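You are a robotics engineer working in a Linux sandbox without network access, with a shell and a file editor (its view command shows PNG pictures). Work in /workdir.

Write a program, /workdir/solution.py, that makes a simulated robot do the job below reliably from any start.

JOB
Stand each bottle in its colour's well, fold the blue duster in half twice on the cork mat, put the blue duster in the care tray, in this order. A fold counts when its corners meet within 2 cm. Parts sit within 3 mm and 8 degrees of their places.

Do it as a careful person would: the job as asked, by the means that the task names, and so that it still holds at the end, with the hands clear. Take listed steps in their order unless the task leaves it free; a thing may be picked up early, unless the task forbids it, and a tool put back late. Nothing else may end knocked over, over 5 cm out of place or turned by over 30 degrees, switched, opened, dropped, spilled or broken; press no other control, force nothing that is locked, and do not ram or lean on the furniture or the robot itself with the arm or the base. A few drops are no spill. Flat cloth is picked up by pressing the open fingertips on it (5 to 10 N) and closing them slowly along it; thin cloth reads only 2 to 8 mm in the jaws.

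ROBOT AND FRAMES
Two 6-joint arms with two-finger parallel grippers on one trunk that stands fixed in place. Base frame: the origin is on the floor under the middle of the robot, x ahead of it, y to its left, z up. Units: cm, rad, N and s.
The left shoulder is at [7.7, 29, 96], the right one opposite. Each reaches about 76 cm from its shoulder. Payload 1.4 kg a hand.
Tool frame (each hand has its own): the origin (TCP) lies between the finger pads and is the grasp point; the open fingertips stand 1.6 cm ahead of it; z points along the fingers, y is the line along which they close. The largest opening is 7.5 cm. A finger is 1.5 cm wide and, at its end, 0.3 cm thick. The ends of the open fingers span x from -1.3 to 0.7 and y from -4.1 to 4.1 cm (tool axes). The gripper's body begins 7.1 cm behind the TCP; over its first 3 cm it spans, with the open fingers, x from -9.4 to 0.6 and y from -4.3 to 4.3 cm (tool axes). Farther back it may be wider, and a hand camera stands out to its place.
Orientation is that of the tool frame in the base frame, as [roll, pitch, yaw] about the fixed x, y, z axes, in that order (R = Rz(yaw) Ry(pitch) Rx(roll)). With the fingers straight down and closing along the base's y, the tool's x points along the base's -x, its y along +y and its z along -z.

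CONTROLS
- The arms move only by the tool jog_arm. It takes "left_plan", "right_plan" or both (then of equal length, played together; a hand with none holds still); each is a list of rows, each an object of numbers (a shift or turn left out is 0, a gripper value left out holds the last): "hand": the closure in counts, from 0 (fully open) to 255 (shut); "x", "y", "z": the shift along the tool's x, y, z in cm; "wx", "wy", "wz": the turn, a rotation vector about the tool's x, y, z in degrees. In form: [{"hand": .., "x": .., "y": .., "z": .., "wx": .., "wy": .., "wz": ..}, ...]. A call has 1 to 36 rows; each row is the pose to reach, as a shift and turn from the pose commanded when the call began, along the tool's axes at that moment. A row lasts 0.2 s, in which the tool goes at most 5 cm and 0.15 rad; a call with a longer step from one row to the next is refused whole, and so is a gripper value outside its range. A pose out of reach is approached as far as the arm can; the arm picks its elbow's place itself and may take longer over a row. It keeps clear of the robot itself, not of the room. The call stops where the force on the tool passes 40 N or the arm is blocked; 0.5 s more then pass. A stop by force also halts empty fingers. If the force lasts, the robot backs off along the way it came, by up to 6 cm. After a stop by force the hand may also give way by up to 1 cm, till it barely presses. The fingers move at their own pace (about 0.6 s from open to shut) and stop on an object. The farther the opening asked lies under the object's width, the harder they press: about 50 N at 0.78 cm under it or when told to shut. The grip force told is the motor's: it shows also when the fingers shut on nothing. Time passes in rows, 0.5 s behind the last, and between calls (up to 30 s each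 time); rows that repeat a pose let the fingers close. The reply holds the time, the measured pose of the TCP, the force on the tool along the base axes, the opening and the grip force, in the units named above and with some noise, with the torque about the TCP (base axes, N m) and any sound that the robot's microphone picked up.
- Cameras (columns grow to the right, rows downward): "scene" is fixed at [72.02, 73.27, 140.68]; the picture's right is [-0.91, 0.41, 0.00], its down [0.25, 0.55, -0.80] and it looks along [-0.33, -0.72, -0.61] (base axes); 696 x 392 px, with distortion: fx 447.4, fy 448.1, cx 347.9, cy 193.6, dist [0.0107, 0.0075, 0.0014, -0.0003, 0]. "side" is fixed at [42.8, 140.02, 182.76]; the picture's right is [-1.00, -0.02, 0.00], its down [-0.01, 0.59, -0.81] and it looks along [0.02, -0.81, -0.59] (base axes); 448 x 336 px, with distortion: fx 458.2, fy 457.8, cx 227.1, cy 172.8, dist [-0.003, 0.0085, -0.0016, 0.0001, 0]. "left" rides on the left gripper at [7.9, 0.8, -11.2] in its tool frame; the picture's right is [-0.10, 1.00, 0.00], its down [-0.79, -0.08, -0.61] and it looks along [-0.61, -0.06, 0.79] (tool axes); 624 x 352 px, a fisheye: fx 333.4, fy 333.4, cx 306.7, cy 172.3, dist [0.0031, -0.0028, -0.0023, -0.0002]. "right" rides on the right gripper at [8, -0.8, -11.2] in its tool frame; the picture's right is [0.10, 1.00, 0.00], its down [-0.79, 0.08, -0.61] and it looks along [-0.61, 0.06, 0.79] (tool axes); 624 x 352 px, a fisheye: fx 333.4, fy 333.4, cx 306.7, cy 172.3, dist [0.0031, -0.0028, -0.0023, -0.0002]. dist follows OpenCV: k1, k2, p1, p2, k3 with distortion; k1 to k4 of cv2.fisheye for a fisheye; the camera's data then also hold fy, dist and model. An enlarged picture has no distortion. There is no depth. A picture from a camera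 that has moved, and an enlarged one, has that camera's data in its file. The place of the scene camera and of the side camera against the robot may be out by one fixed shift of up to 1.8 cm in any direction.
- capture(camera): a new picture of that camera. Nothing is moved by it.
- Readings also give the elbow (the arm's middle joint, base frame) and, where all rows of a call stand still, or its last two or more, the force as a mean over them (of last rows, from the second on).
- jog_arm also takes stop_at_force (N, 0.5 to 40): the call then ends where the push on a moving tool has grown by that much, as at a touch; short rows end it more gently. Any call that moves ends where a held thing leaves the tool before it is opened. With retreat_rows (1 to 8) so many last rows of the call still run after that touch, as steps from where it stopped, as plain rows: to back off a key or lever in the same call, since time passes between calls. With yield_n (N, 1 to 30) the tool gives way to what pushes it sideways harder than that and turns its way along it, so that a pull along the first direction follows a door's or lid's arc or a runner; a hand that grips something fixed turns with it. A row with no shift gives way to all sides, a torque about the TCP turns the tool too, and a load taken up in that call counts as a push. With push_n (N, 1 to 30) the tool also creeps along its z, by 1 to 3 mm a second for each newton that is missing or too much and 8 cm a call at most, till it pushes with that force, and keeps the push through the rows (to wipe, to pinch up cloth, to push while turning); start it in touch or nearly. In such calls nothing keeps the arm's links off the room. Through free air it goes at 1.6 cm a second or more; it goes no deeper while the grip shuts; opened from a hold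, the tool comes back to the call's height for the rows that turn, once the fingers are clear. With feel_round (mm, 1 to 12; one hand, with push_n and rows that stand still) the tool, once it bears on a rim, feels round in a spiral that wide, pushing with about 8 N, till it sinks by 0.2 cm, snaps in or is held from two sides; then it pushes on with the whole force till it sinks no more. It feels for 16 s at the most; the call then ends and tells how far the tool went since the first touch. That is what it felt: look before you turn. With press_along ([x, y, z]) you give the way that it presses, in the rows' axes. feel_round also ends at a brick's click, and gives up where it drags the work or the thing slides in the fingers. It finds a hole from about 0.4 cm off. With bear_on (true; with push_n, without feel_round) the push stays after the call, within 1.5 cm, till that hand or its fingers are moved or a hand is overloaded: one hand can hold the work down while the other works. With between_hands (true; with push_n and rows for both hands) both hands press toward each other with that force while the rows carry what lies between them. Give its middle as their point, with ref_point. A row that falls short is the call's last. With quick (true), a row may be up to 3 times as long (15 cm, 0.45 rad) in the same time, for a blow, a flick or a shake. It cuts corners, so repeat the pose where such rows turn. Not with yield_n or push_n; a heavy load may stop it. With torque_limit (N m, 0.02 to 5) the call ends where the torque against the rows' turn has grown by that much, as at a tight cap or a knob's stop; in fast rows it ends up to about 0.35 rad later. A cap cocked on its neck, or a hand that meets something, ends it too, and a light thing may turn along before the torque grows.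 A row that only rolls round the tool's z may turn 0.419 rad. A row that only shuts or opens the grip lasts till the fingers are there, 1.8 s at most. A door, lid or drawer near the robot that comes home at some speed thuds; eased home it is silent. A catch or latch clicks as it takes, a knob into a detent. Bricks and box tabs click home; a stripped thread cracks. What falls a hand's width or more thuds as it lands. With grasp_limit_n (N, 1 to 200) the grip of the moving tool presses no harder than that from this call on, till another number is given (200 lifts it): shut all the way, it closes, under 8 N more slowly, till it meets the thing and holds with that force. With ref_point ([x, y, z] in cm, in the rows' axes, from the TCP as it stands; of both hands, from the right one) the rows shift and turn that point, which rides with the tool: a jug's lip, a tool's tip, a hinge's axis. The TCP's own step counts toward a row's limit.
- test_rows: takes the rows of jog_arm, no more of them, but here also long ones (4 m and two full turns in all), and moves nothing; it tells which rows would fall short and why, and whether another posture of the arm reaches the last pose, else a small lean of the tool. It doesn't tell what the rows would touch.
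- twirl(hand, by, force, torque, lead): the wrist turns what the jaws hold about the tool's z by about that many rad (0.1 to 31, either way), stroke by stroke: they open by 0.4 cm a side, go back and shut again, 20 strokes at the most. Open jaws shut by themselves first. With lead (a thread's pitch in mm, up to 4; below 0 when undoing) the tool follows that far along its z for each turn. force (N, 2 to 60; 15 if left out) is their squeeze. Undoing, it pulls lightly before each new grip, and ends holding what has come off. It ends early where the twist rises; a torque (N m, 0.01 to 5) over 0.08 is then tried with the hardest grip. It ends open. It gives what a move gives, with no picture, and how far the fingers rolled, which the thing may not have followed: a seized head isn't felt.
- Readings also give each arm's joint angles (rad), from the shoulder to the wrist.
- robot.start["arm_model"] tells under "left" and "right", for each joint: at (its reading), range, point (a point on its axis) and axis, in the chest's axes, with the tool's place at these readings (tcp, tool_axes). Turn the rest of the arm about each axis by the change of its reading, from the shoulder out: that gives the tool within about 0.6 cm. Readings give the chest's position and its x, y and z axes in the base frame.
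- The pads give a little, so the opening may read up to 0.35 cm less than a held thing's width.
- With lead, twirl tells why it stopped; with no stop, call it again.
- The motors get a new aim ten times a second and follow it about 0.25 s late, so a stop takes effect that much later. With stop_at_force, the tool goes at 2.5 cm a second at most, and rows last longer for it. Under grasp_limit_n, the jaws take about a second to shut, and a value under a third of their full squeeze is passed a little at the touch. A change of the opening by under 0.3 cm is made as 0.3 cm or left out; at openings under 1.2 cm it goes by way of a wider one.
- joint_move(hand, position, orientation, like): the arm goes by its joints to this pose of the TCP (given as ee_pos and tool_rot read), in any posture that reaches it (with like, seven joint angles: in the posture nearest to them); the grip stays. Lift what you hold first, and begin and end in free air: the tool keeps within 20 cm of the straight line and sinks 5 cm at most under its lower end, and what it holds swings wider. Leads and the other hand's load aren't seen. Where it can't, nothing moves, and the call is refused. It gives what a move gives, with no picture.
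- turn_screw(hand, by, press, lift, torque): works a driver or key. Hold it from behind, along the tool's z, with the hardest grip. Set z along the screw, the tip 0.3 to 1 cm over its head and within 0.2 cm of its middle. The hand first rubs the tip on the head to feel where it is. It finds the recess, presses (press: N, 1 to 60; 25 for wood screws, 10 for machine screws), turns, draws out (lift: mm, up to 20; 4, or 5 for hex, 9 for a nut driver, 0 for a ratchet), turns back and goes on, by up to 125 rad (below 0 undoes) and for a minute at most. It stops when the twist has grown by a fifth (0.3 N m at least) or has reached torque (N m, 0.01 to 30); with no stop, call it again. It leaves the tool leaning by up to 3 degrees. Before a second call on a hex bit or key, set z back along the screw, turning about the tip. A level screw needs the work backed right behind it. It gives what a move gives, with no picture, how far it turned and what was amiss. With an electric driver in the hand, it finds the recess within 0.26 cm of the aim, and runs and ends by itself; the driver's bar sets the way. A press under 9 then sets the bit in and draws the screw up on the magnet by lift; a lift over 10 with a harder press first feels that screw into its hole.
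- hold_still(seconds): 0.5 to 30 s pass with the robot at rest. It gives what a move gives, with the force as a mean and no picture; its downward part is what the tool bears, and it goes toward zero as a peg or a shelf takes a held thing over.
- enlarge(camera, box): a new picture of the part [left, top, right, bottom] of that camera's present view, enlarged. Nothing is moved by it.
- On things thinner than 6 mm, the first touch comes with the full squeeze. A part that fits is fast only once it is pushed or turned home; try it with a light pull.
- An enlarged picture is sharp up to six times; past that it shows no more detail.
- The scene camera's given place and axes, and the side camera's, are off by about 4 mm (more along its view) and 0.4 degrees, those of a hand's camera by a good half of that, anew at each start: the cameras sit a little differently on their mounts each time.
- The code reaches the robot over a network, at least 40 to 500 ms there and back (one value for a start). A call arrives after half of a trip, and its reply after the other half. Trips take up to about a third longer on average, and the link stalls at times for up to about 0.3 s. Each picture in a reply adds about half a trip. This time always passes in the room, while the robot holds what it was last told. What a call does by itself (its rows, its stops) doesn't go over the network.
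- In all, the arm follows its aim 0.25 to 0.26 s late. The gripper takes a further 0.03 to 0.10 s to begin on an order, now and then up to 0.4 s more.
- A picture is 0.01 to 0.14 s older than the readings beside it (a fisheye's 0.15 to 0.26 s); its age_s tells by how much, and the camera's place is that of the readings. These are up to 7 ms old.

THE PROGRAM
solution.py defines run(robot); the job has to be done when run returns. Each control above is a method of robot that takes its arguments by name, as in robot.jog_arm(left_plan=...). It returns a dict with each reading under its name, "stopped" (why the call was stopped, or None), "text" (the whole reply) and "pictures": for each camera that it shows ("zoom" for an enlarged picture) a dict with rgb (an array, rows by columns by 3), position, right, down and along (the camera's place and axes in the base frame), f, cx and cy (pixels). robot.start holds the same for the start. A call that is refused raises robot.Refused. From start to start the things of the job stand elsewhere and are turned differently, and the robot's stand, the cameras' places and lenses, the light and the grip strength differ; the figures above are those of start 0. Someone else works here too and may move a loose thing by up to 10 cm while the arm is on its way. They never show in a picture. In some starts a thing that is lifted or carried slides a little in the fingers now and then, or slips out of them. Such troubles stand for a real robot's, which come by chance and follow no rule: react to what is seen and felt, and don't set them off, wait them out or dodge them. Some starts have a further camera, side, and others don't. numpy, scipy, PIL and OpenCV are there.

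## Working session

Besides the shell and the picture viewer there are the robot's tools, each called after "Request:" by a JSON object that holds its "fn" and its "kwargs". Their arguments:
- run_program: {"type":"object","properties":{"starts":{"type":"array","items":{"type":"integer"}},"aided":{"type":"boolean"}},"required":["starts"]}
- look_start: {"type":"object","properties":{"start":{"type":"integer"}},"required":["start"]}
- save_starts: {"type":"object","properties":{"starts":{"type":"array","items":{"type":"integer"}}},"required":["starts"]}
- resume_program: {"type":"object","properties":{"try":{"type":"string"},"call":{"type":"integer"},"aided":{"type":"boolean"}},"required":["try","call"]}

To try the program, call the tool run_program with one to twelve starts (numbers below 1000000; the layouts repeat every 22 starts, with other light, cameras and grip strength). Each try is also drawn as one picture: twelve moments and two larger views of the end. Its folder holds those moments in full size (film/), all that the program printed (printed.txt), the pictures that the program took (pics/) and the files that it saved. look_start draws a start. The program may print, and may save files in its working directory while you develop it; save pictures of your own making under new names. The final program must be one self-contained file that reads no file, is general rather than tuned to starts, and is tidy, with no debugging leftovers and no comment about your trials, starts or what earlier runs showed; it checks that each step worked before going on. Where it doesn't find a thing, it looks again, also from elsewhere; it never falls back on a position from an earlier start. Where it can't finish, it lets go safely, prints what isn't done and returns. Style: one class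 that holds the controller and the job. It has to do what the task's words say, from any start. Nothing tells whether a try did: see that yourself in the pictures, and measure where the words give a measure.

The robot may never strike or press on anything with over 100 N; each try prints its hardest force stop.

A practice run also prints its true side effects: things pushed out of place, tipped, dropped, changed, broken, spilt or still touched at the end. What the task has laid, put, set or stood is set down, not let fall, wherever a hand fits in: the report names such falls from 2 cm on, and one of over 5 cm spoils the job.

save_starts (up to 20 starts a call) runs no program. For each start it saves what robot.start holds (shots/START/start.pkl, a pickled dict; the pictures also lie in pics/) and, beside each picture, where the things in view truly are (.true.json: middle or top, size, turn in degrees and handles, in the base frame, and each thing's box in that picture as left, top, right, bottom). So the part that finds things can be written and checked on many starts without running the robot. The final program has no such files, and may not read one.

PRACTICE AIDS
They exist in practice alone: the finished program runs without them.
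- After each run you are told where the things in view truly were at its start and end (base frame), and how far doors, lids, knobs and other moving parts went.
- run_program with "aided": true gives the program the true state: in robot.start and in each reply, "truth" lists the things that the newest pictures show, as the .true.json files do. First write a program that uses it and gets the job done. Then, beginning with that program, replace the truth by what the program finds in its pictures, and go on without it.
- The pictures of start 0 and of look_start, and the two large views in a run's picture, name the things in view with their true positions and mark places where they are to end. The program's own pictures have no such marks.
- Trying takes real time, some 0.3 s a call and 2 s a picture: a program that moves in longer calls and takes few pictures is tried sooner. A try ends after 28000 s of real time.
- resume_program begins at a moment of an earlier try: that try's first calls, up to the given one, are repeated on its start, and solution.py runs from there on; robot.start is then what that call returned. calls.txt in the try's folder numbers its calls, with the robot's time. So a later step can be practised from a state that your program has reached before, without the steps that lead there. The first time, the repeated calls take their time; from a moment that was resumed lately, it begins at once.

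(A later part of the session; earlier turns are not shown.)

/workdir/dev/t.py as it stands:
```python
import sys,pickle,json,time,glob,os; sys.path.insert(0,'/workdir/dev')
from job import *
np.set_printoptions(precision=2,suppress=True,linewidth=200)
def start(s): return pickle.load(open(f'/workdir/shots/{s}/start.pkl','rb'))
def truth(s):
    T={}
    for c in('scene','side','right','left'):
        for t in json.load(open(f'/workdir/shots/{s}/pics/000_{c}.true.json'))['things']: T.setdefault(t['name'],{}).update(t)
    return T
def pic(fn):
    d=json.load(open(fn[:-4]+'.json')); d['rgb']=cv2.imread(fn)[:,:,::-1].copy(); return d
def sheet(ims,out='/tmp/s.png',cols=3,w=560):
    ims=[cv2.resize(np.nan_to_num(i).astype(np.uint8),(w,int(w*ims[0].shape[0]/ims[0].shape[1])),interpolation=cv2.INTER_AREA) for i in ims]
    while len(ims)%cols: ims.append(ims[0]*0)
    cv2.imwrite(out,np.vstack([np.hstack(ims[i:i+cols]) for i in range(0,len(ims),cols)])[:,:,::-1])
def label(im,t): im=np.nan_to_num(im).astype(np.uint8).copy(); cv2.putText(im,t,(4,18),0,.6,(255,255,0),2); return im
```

View /tmp/s.png

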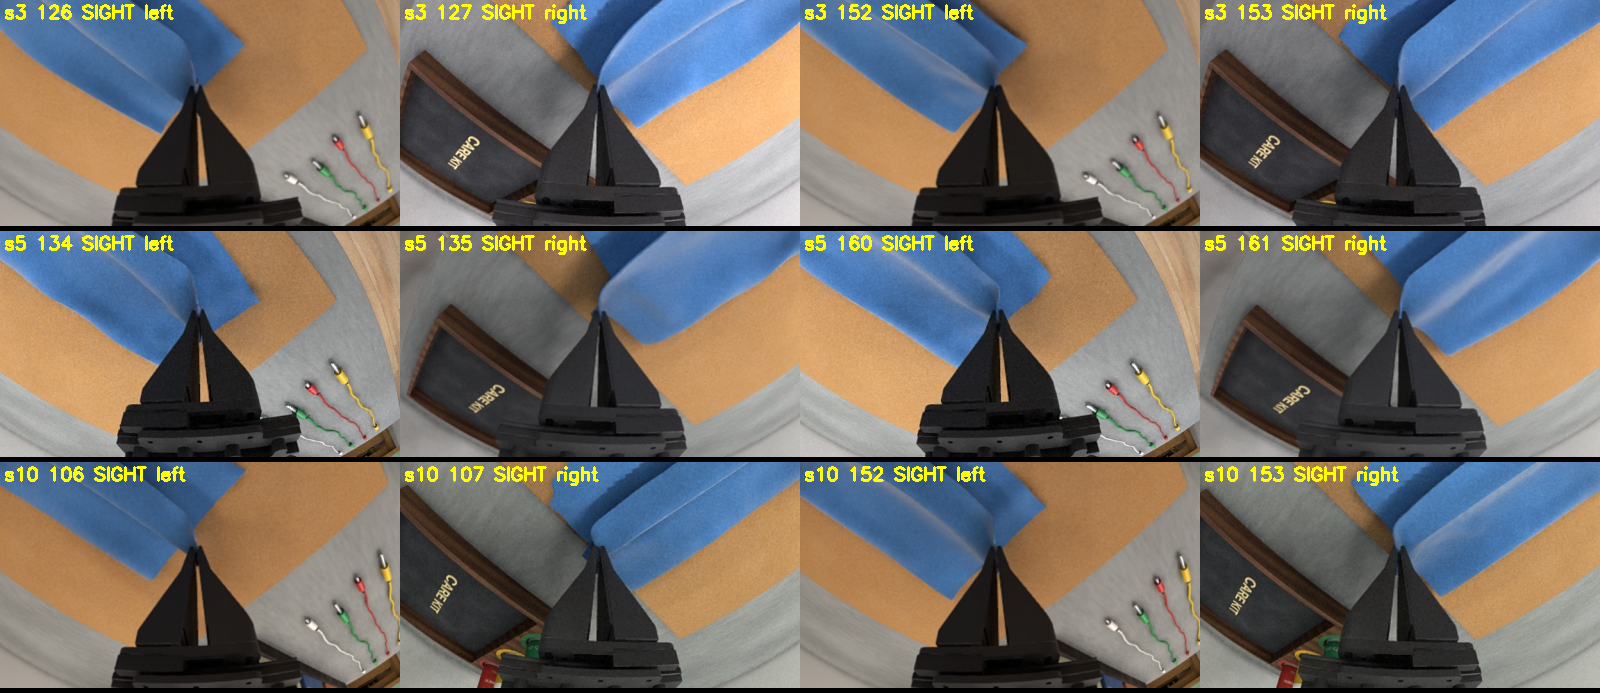

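```bash
cd /workdir; cat dev/exp.py | head -120; for r in runs/04[0-9]* runs/050*; do echo "== $r"; grep -h -E '^(EXP|STAGE|TRUE|VARIANT|GAPS)' $r/log.txt | cut -c1-190 | tail -4; done
```

```text
from t import *
import re
from callpics import fit
rows=[];
for r in sys.argv[1].split(','):
    d=glob.glob(f'/workdir/runs/{r}*')[0]; print('==',d[-11:])
    for l in open(d+'/log.txt'):
        if re.match('VARIANT|GRIP|HUNG|STAGE|TRUE|EXP',l): print(l.strip()[:190])
        elif 'STOP' in l or 'SHORT' in l: print(l.split()[0],l[max(l.find('STOP'),l.find('SHORT')):][:110].strip())
    fs=[f for f in sorted(glob.glob(d+'/pics/*.png'),key=lambda f:int(os.path.basename(f).split('_')[0])) if not os.path.basename(f).startswith('000')]
    rows.append([(d[-11:-7],f) for f in fs])
sel=None if sys.argv[2]=='all' else [int(k) for k in sys.argv[2].split(',')]; cols=int(sys.argv[3]) if len(sys.argv)>3 else len(sel); w=1600//cols
print([os.path.basename(f) for _,f in rows[0]])
sheet([label(fit(np.clip(pic(r[k][1])['rgb']*1.3,0,255).astype(np.uint8),w,int(w*.62)),r[k][0]) for r in rows for k in (sel or range(len(r)))],cols=cols,w=w)
== runs/040_start4
STAGE done 211 [-17.    2.7  26.7] [-16.1   3.9   8. ]
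TRUE corners ((-16.00, 6.00, 4.70), (-19.40, 8.10, 1.40), (-18.20, 6.40, 0.50), (-18.70, 6.20, 0.10)) open 0.27 top 79.00 sides [5.2 2.3 0.7 5.3] n 211
TRUE corners ((-16.00, 6.00, 4.70), (-19.40, 8.10, 1.40), (-18.20, 6.40, 0.50), (-18.70, 6.20, 0.10)) open 0.27 top 79.00 sides [5.2 2.3 0.7 5.3] n 212
EXP 5.34
== runs/041_start4
STAGE open w 6.48 tip [-17.2   0.5   1.4] c0 y-3.5 x-0.8 z3.0 c1 y0.6 x2.0 z0.7 c2 y0.9 x-2.4 z0.4 c3 y1.2 x-2.1 z0.1
STAGE done 216 [-29.1  10.1  21.5] [-17.2   0.3   8. ]
TRUE corners ((-16.60, -1.80, 3.40), (-19.00, -0.50, 0.70), (-16.30, 2.90, 0.30), (-16.70, 2.80, 0.10)) open 0.26 top 77.70 sides [3.8 4.4 0.5 5.7] n 216
EXP 5.66
== runs/042_start4
STAGE wiped w 1.46 tip [-17.2   7.4   2.1] c0 y-0.1 x3.3 z0.6 c1 y-0.1 x4.1 z1.4 c2 y0.0 x1.4 z0.4 c3 y0.2 x1.9 z0.1
STAGE done 208 [-20.4  10.6  20.3] [-19.2   9.9   8.5]
TRUE corners ((-19.40, 5.00, 0.60), (-20.00, 4.40, 1.40), (-18.20, 6.40, 0.40), (-18.70, 6.20, 0.10)) open 0.27 top 78.30 sides [1.2 2.9 0.6 1.5] n 208
EXP 2.87
== runs/043_start4
STAGE wiped w 1.46 tip [-17.5   8.3   2.7] c0 y-0.3 x2.0 z1.0 c1 y0.0 x3.2 z1.4 c2 y-0.5 x1.0 z0.2 c3 y-0.4 x1.8 z0.1
STAGE done 210 [-8.5 22.5 16.7] [-17.8   9.4   7.6]
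TRUE corners ((-18.70, 6.70, 1.00), (-19.80, 6.00, 1.40), (-17.90, 7.20, 0.20), (-18.50, 6.80, 0.10)) open 0.28 top 77.50 sides [1.4 2.5 0.7 0.9] n 210
EXP 2.55
== runs/044_start4
STAGE wiped w 1.46 tip [-17.2   8.2   2.6] c0 y0.7 x5.0 z0.4 c1 y0.5 x5.5 z1.5 c2 y-0.5 x2.1 z0.2 c3 y-0.4 x2.5 z0.1
STAGE done 208 [-4.4 22.4 16.4] [-17.3   9.    7.6]
TRUE corners ((-21.20, 5.10, 0.40), (-21.40, 4.50, 1.50), (-18.30, 6.30, 0.20), (-18.70, 6.10, 0.10)) open 0.30 top 76.90 sides [1.3 3.8 0.5 2.7] n 208
EXP 3.81
== runs/045_start4
STAGE wiped w 1.46 tip [-16.4   8.3   2.6] c0 y0.0 x3.0 z1.0 c1 y0.1 x3.4 z1.7 c2 y0.0 x2.7 z0.2 c3 y0.2 x3.2 z0.1
STAGE done 208 [-5.8 22.4 16.8] [-16.4   9.3   7.9]
TRUE corners ((-18.50, 6.20, 1.00), (-18.80, 6.00, 1.70), (-18.30, 6.40, 0.20), (-18.70, 6.20, 0.10)) open 0.27 top 78.10 sides [0.8 1.6 0.5 0.9] n 208
EXP 1.63
== runs/046_start4
STAGE wiped w 2.47 tip [-16.6   8.4   2.8] c0 y-0.7 x2.3 z0.5 c1 y-0.6 x2.3 z1.5 c2 y-1.9 x1.8 z0.2 c3 y-2.0 x2.3 z0.1
STAGE done 208 [-6.  22.3 16.8] [-16.6   9.3   8.2]
TRUE corners ((-18.80, 7.40, 0.50), (-18.80, 7.50, 1.50), (-18.20, 6.30, 0.20), (-18.70, 6.20, 0.10)) open 0.28 top 76.50 sides [1.  1.9 0.5 1.3] n 208
EXP 1.91
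== runs/047_start4
STAGE done 227 [-29.5  10.5  21.3] [ -9.1 -47.5  10. ]
TRUE corners ((-18.70, -38.80, 1.10), (-18.00, -38.40, 2.20), (-17.70, -38.10, 0.50), (-17.90, -37.10, 0.40)) open 0.26 top 77.40 sides [1.4 1.8 1.  2. ] n 227
STAGE done 228 [-29.5  10.5  21.3] [ -9.1 -47.5  10. ]
TRUE corners ((-18.70, -38.80, 1.10), (-18.00, -38.40, 2.20), (-17.70, -38.10, 0.50), (-17.90, -37.10, 0.40)) open 0.26 top 77.40 sides [1.4 1.8 1.  2. ] n 228
== runs/048_start4
STAGE done 227 [-29.5  10.5  21.3] [ -9.1 -47.5  10.4]
TRUE corners ((-19.20, -40.00, 0.60), (-19.70, -39.60, 1.60), (-15.70, -43.60, 0.40), (-11.70, -45.40, 0.40)) open 0.24 top 78.00 sides [1.2 5.8 4.4 9.2] n 227
STAGE done 228 [-29.5  10.5  21.3] [ -9.1 -47.5  10.4]
TRUE corners ((-19.20, -40.00, 0.60), (-19.70, -39.60, 1.60), (-15.70, -43.60, 0.40), (-11.70, -45.40, 0.40)) open 0.24 top 78.00 sides [1.2 5.8 4.4 9.2] n 228
== runs/049_start4
STAGE done 227 [-29.5  10.5  21.4] [ -9.1 -49.2  10.2]
TRUE corners ((-18.60, -39.50, 0.80), (-18.20, -38.40, 1.70), (-17.50, -40.50, 0.60), (-17.80, -40.80, 0.40)) open 0.27 top 77.50 sides [1.5 2.5 0.5 1.6] n 227
STAGE done 228 [-29.5  10.5  21.4] [ -9.1 -49.2  10.2]
TRUE corners ((-18.60, -39.50, 0.80), (-18.20, -38.40, 1.70), (-17.50, -40.50, 0.60), (-17.80, -40.80, 0.40)) open 0.27 top 77.50 sides [1.5 2.5 0.5 1.6] n 228
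== runs/050_start4
STAGE down 223 [-15.6 -13.3   2.2] [-29.6 -49.6  21.2]
TRUE corners ((-15.80, -13.30, 3.10), (-15.80, -12.40, 3.20), (-15.70, -13.00, 3.30), (-7.80, -10.70, 0.10)) open 0.23 top 79.10 sides [0.9 0.6 8.8 8.9] n 223
STAGE done 227 [-29.2  10.   20.9] [-29.6 -49.6  21.2]
TRUE corners ((-19.30, -13.40, 0.60), (-18.90, -12.70, 0.80), (-18.20, -13.90, 0.50), (-7.80, -10.70, 0.10)) open 0.25 top 77.40 sides [ 0.8  1.4 10.9 11.8] n 227
```

```bash
cd /workdir; for r in 047 048 049 050; do echo "== $r"; grep -h -E '^(VARIANT|STAGE|TRUE|GRIP|pressed|lifted|PINCH)' runs/${r}*/log.txt | cut -c1-170; done; cat runs/050*/solution.py; cd dev; python exp.py 047,049,050 all 6 >/dev/null
```

```text
== 047
VARIANT {ck: 046_start4/ck208.pkl, n: 208, w: 6, a: 4, H: 10, y1: 8, way: ((0, 8), (-4, 4), (-5, 2.20))}
TRUE corners ((-18.80, 7.40, 0.50), (-18.80, 7.50, 1.50), (-18.20, 6.30, 0.20), (-18.70, 6.20, 0.10)) open 0.28 top 76.50 sides [1.  1.9 0.5 1.3] n 211
pressed right [ 0.51 -1.36  0.5 ]
lifted 0.36 [ 0.5  -1.34  0.55]
PINCH True right w0.36
STAGE held w 0.36 tip [-10.2  -3.7   0.6]
GRIP held 0.36 [36. 12. 17.] outline ((-19.50, 6.00), (-15.90, -6.90), (-4.60, -5.90), (-6.20, 9.30)) EXP 1.84 0.91
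STAGE up 220 [-29.5  10.5  21.4] [-11.  -10.4   7.4]
TRUE corners ((-19.60, -3.90, 0.70), (-19.40, -3.40, 1.70), (-19.00, -3.90, 0.20), (-19.30, -3.50, 0.10)) open 0.20 top 84.30 sides [1.1 1.6 0.5 0.8] n 220
GRIP up 0.34 [26.  6. 18.] outline ((-20.10, -4.00), (-17.10, -12.80), (-5.60, -13.00), (-4.50, -1.90)) EXP 1.63 0.64
STAGE over 222 [-29.5  10.5  21.3] [ -8.9 -34.7  10.1]
TRUE corners ((-18.90, -29.30, 3.80), (-18.20, -28.70, 3.50), (-18.30, -30.00, 2.20), (-18.80, -29.80, 1.00)) open 0.15 top 88.70 sides [1.  1.8 1.3 2.8] n 222
GRIP over 0.34 [ 0. -0. -0.] outline ((-19.20, -29.70), (-15.70, -34.30), (-4.40, -36.30), (-7.10, -24.90)) EXP 2.85 1.30
STAGE down 224 [-29.5  10.5  21.3] [ -8.9 -47.5   2.5]
TRUE corners ((-18.50, -39.00, 1.20), (-17.90, -38.60, 2.20), (-17.70, -38.20, 0.50), (-17.90, -37.20, 0.40)) open 0.21 top 81.60 sides [1.2 1.8 1.  2.1] n 224
GRIP down 0.34 [ 0. -0. -0.] outline ((-17.90, -37.20), (-15.30, -47.10), (-3.60, -46.80), (-3.30, -35.60)) EXP 2.28 1.90
STAGE done 227 [-29.5  10.5  21.3] [ -9.1 -47.5  10. ]
TRUE corners ((-18.70, -38.80, 1.10), (-18.00, -38.40, 2.20), (-17.70, -38.10, 0.50), (-17.90, -37.10, 0.40)) open 0.26 top 77.40 sides [1.4 1.8 1.  2. ] n 227
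GRIP done 4.97 [-1.  0. -0.] outline ((-17.90, -37.10), (-15.80, -51.60), (-3.30, -47.80), (-3.20, -35.50)) EXP 2.22 1.88
STAGE done 228 [-29.5  10.5  21.3] [ -9.1 -47.5  10. ]
TRUE corners ((-18.70, -38.80, 1.10), (-18.00, -38.40, 2.20), (-17.70, -38.10, 0.50), (-17.90, -37.10, 0.40)) open 0.26 top 77.40 sides [1.4 1.8 1.  2. ] n 228
== 048
VARIANT {ck: 046_start4/ck208.pkl, n: 208, w: 6, a: 4, H: 19, y1: 7, way: ((5, 13), (-3, 4), (-5, 2.20))}
TRUE corners ((-18.80, 7.40, 0.50), (-18.80, 7.50, 1.50), (-18.20, 6.30, 0.20), (-18.70, 6.20, 0.10)) open 0.28 top 76.50 sides [1.  1.9 0.5 1.3] n 211
pressed right [ 0.63 -1.29  0.53]
lifted 0.36 [ 0.68 -1.25  0.6 ]
PINCH True right w0.36
STAGE held w 0.36 tip [-10.   -3.6   0.6]
GRIP held 0.36 [36. 12. 17.] outline ((-19.60, 6.00), (-15.40, -7.40), (-4.40, -6.10), (-6.10, 9.40)) EXP 1.86 1.10
STAGE up 220 [-29.5  10.5  21.3] [-10.5 -10.   16. ]
TRUE corners ((-17.60, -14.80, 5.90), (-17.30, -14.60, 5.20), (-15.60, -16.00, 3.70), (-13.30, -16.40, 3.10)) open 0.09 top 92.70 sides [0.8 2.7 2.4 5.4] n 220
GRIP up 0.36 [21. 20. 14.] outline ((-17.80, -14.20), (-15.60, -16.00), (-5.20, -12.70), (-8.00, -6.40)) EXP 5.37 4.59
STAGE over 222 [-29.5  10.5  21.3] [ -8.7 -35.4  19.1]
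TRUE corners ((-16.50, -38.70, 10.60), (-17.00, -39.50, 10.30), (-15.10, -41.30, 8.60), (-12.00, -41.30, 8.00)) open 0.10 top 97.40 sides [1.  3.1 3.2 5.8] n 222
GRIP over 0.36 [ 7.  3. -0.] outline ((-15.50, -33.50), (-15.10, -41.30), (-4.70, -39.10), (-8.70, -31.90)) EXP 5.81 5.31
STAGE down 224 [-29.5  10.5  21.3] [ -9.  -47.4   2.8]
TRUE corners ((-19.10, -40.40, 1.00), (-19.60, -40.00, 1.60), (-15.60, -43.60, 0.40), (-11.70, -45.40, 0.40)) open 0.21 top 81.30 sides [0.9 5.5 4.3 9. ] n 224
GRIP down 0.36 [ 0.  0. -0.] outline ((-19.60, -40.00), (-13.30, -50.80), (-4.90, -47.10), (-8.20, -33.80)) EXP 9.64 9.57
STAGE done 227 [-29.5  10.5  21.3] [ -9.1 -47.5  10.4]
TRUE corners ((-19.20, -40.00, 0.60), (-19.70, -39.60, 1.60), (-15.70, -43.60, 0.40), (-11.70, -45.40, 0.40)) open 0.24 top 78.00 sides [1.2 5.8 4.4 9.2] n 227
GRIP done 4.99 [-1. -0. -0.] outline ((-19.70, -39.60), (-14.50, -53.00), (-4.30, -46.90), (-7.70, -33.40)) EXP 9.95 9.88
STAGE done 228 [-29.5  10.5  21.3] [ -9.1 -47.5  10.4]
TRUE corners ((-19.20, -40.00, 0.60), (-19.70, -39.60, 1.60), (-15.70, -43.60, 0.40), (-11.70, -45.40, 0.40)) open 0.24 top 78.00 sides [1.2 5.8 4.4 9.2] n 228
== 049
VARIANT {ck: 046_start4/ck208.pkl, n: 208, kind: ridge, w: 6, a: 1.00, H: 6, y1: 8, way: ((0, 6), (-5, 4), (-6.50, 2.20))}
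TRUE corners ((-18.80, 7.40, 0.50), (-18.80, 7.50, 1.50), (-18.20, 6.30, 0.20), (-18.70, 6.20, 0.10)) open 0.28 top 76.50 sides [1.  1.9 0.5 1.3] n 211
pressed right [3.29 1.4  0.5 ]
lifted 0.67 [3.44 1.27 0.76]
PINCH True right w0.67
STAGE held w 0.67 tip [-10.   -4.3   0.8]
GRIP held 0.67 [ 5. 40. 82.] outline ((-19.30, 5.90), (-15.60, -5.40), (-6.10, -6.10), (-6.10, 9.20)) EXP 1.80 1.22
STAGE up 220 [-29.5  10.5  21.4] [-10.3 -14.9   5.1]
TRUE corners ((-18.80, -6.30, 0.70), (-18.20, -5.30, 1.50), (-17.50, -6.40, 0.20), (-18.00, -6.30, 0.10)) open 0.22 top 81.20 sides [1.4 1.8 0.5 1. ] n 220
GRIP up 0.65 [ 5. 19. 82.] outline ((-18.80, -5.80), (-16.20, -16.80), (-6.70, -16.80), (-5.30, -2.20)) EXP 1.84 1.30
STAGE over 222 [-29.5  10.5  21.4] [ -8.8 -34.3   6.1]
TRUE corners ((-18.30, -26.70, 0.40), (-17.80, -25.80, 1.20), (-17.00, -27.10, 0.10), (-17.50, -27.30, -0.20)) open 0.21 top 82.40 sides [1.3 1.9 0.6 1.2] n 222
GRIP over 0.65 [ 0.  1. 90.] outline ((-18.30, -26.30), (-15.30, -35.40), (-4.80, -35.70), (-5.40, -21.30)) EXP 2.07 1.53
STAGE down 224 [-29.5  10.5  21.4] [ -8.9 -49.    2.7]
TRUE corners ((-18.50, -40.00, 0.80), (-18.10, -38.80, 1.70), (-17.40, -40.80, 0.60), (-17.70, -41.10, 0.40)) open 0.24 top 78.90 sides [1.6 2.4 0.5 1.4] n 224
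GRIP down 0.65 [ 1. -0. 90.] outline ((-18.60, -39.40), (-14.60, -51.30), (-4.90, -50.20), (-5.60, -34.60)) EXP 2.67 2.33
STAGE done 227 [-29.5  10.5  21.4] [ -9.1 -49.2  10.2]
TRUE corners ((-18.60, -39.50, 0.80), (-18.20, -38.40, 1.70), (-17.50, -40.50, 0.60), (-17.80, -40.80, 0.40)) open 0.27 top 77.50 sides [1.5 2.5 0.5 1.6] n 227
GRIP done 6.00 [-1. -1. 90.] outline ((-18.60, -39.00), (-14.60, -52.70), (-3.10, -50.60), (-5.30, -34.70)) EXP 2.76 2.43
STAGE done 228 [-29.5  10.5  21.4] [ -9.1 -49.2  10.2]
TRUE corners ((-18.60, -39.50, 0.80), (-18.20, -38.40, 1.70), (-17.50, -40.50, 0.60), (-17.80, -40.80, 0.40)) open 0.27 top 77.50 sides [1.5 2.5 0.5 1.6] n 228
== 050
VARIANT {ck: 046_start4/ck208.pkl, n: 208, w: 6.50, a: 4.50, tilt: 0.10, turn: 1.00}
TRUE corners ((-18.80, 7.40, 0.50), (-18.80, 7.50, 1.50), (-18.20, 6.30, 0.20), (-18.70, 6.20, 0.10)) open 0.28 top 76.50 sides [1.  1.9 0.5 1.3] n 211
pressed left [-0.05  0.37  0.07]
lifted 0.60 [-0.12  0.01  2.08]
PINCH True left w0.6
STAGE held w 0.60 tip [-15.2   4.    2.1] c0 y0.5 x0.2 z2.9 c1 y0.5 x-0.6 z3.2 c2 y0.3 x-0.1 z3.2 c3 y2.3 x0.4 z1.1
GRIP held 0.60 [ 4. -4. 51.] outline ((-18.20, 4.50), (-17.90, -6.90), (-3.20, -5.60), (-6.00, 9.90)) EXP 2.97 2.10
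STAGE up 220 [-8.2 -1.6 22.1] [-29.6 -49.6  21.2]
TRUE corners ((-8.60, -1.40, 22.90), (-7.90, -1.20, 23.20), (-8.40, -1.50, 23.10), (-15.30, 4.60, 1.30)) open 0.14 top 98.80 sides [ 0.8  0.6 23.7 23.4] n 220
GRIP up 0.38 [ 9. -0. 17.] outline ((-16.50, 2.50), (-6.00, -8.80), (-0.80, 3.60), (-15.30, 4.60)) EXP 23.83 9.40
STAGE down 223 [-15.6 -13.3   2.2] [-29.6 -49.6  21.2]
TRUE corners ((-15.80, -13.30, 3.10), (-15.80, -12.40, 3.20), (-15.70, -13.00, 3.30), (-7.80, -10.70, 0.10)) open 0.23 top 79.10 sides [0.9 0.6 8.8 8.9] n 223
GRIP down 0.38 [-4. -8. 89.] outline ((-16.80, -9.10), (-15.90, -17.70), (0.10, -15.70), (-1.50, -4.80)) EXP 8.93 8.41
STAGE done 227 [-29.2  10.   20.9] [-29.6 -49.6  21.2]
TRUE corners ((-19.30, -13.40, 0.60), (-18.90, -12.70, 0.80), (-18.20, -13.90, 0.50), (-7.80, -10.70, 0.10)) open 0.25 top 77.40 sides [ 0.8  1.4 10.9 11.8] n 227
GRIP done 2.47 [ 0. -0.  6.] outline ((-16.80, -8.90), (-16.50, -18.00), (0.20, -15.70), (-1.70, -4.60)) EXP 11.82 11.81
import sys; sys.path.insert(0,'/workdir/dev')
from harness import *
def run(robot):
    v=pop(); j=restore(Dev,'/workdir/runs/'+v['ck'],robot); j.robot.n=v['n']; j.note('VARIANT',v); z0=j.mat[2]
    def G(tag,h):
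        t=j.robot.truth['blue duster']; k=j.corners(False)
        j.note('GRIP',tag,j.opening(h),np.degrees(j.stance(h)).round(),'outline',(np.array(t['corners'])+j.off-j.mat).round(1)[:,:2].tolist(),'EXP',norm(k[:,None]-k).max(),norm((k[:,None]-k)[...,:2]).max())
    def take(h,m):
        k=j.corners(False); C=k[:,:2].mean(0); u=unit(j.T('blue duster')[:2]-C); w=v['w']
        sp=make_spot(C+(v['a']-w/2)*u,u,w); sp.slide=1
        st=j.pinch_stances({h:sp})[0]; st[h][:2]+=v['tilt']*u
        j.pinch_stances=lambda *a: (st,0)
        j.pinch({h:sp},m,lift=1.5); del j.pinch_stances; close(j,h,'held'); G('held',h); return u
    def f():
        j.travel({'right':j.lookout('right',0.1)})
        m=j.look_at_duster(()); j.shift_seen=lambda *a: np.zeros(2)
        h='left'; u=take(h,m); U=at_height(u,0); p=at_height(j.tip(h),z0); f0=j.stance(h)[2]
        j.lead({h:[p+2*U+8*UP,p+8*U+17*UP,p+9*U+22*UP]}); j.stage('up','side',at=j.tip(h)-[0,8,0],size=36); G('up',h)
        u2=direction(bearing(u)+v['turn']); U=at_height(u2,0); p=j.mat+[-16,-13,0]; st={h:upright(f0+v['turn'])}
        j.lead({h:[p+20*U+21*UP]},st); j.lead({h:[p+15*U+16*UP,p+5*U+5*UP,p+2*UP]},st,speed=2.5); j.stage('down','side',at=p+9*U,size=30); G('down',h)
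        j.set_fingers([h],2.5); j.lead({h:[p-4*U+2.4*UP,p-4*U+8*UP]},st); j.travel({'left':j.lookout('left',0.1)}); j.stage('done',at=p+9*U,size=30); G('done',h); j.save()
    guarded(j,f)
```

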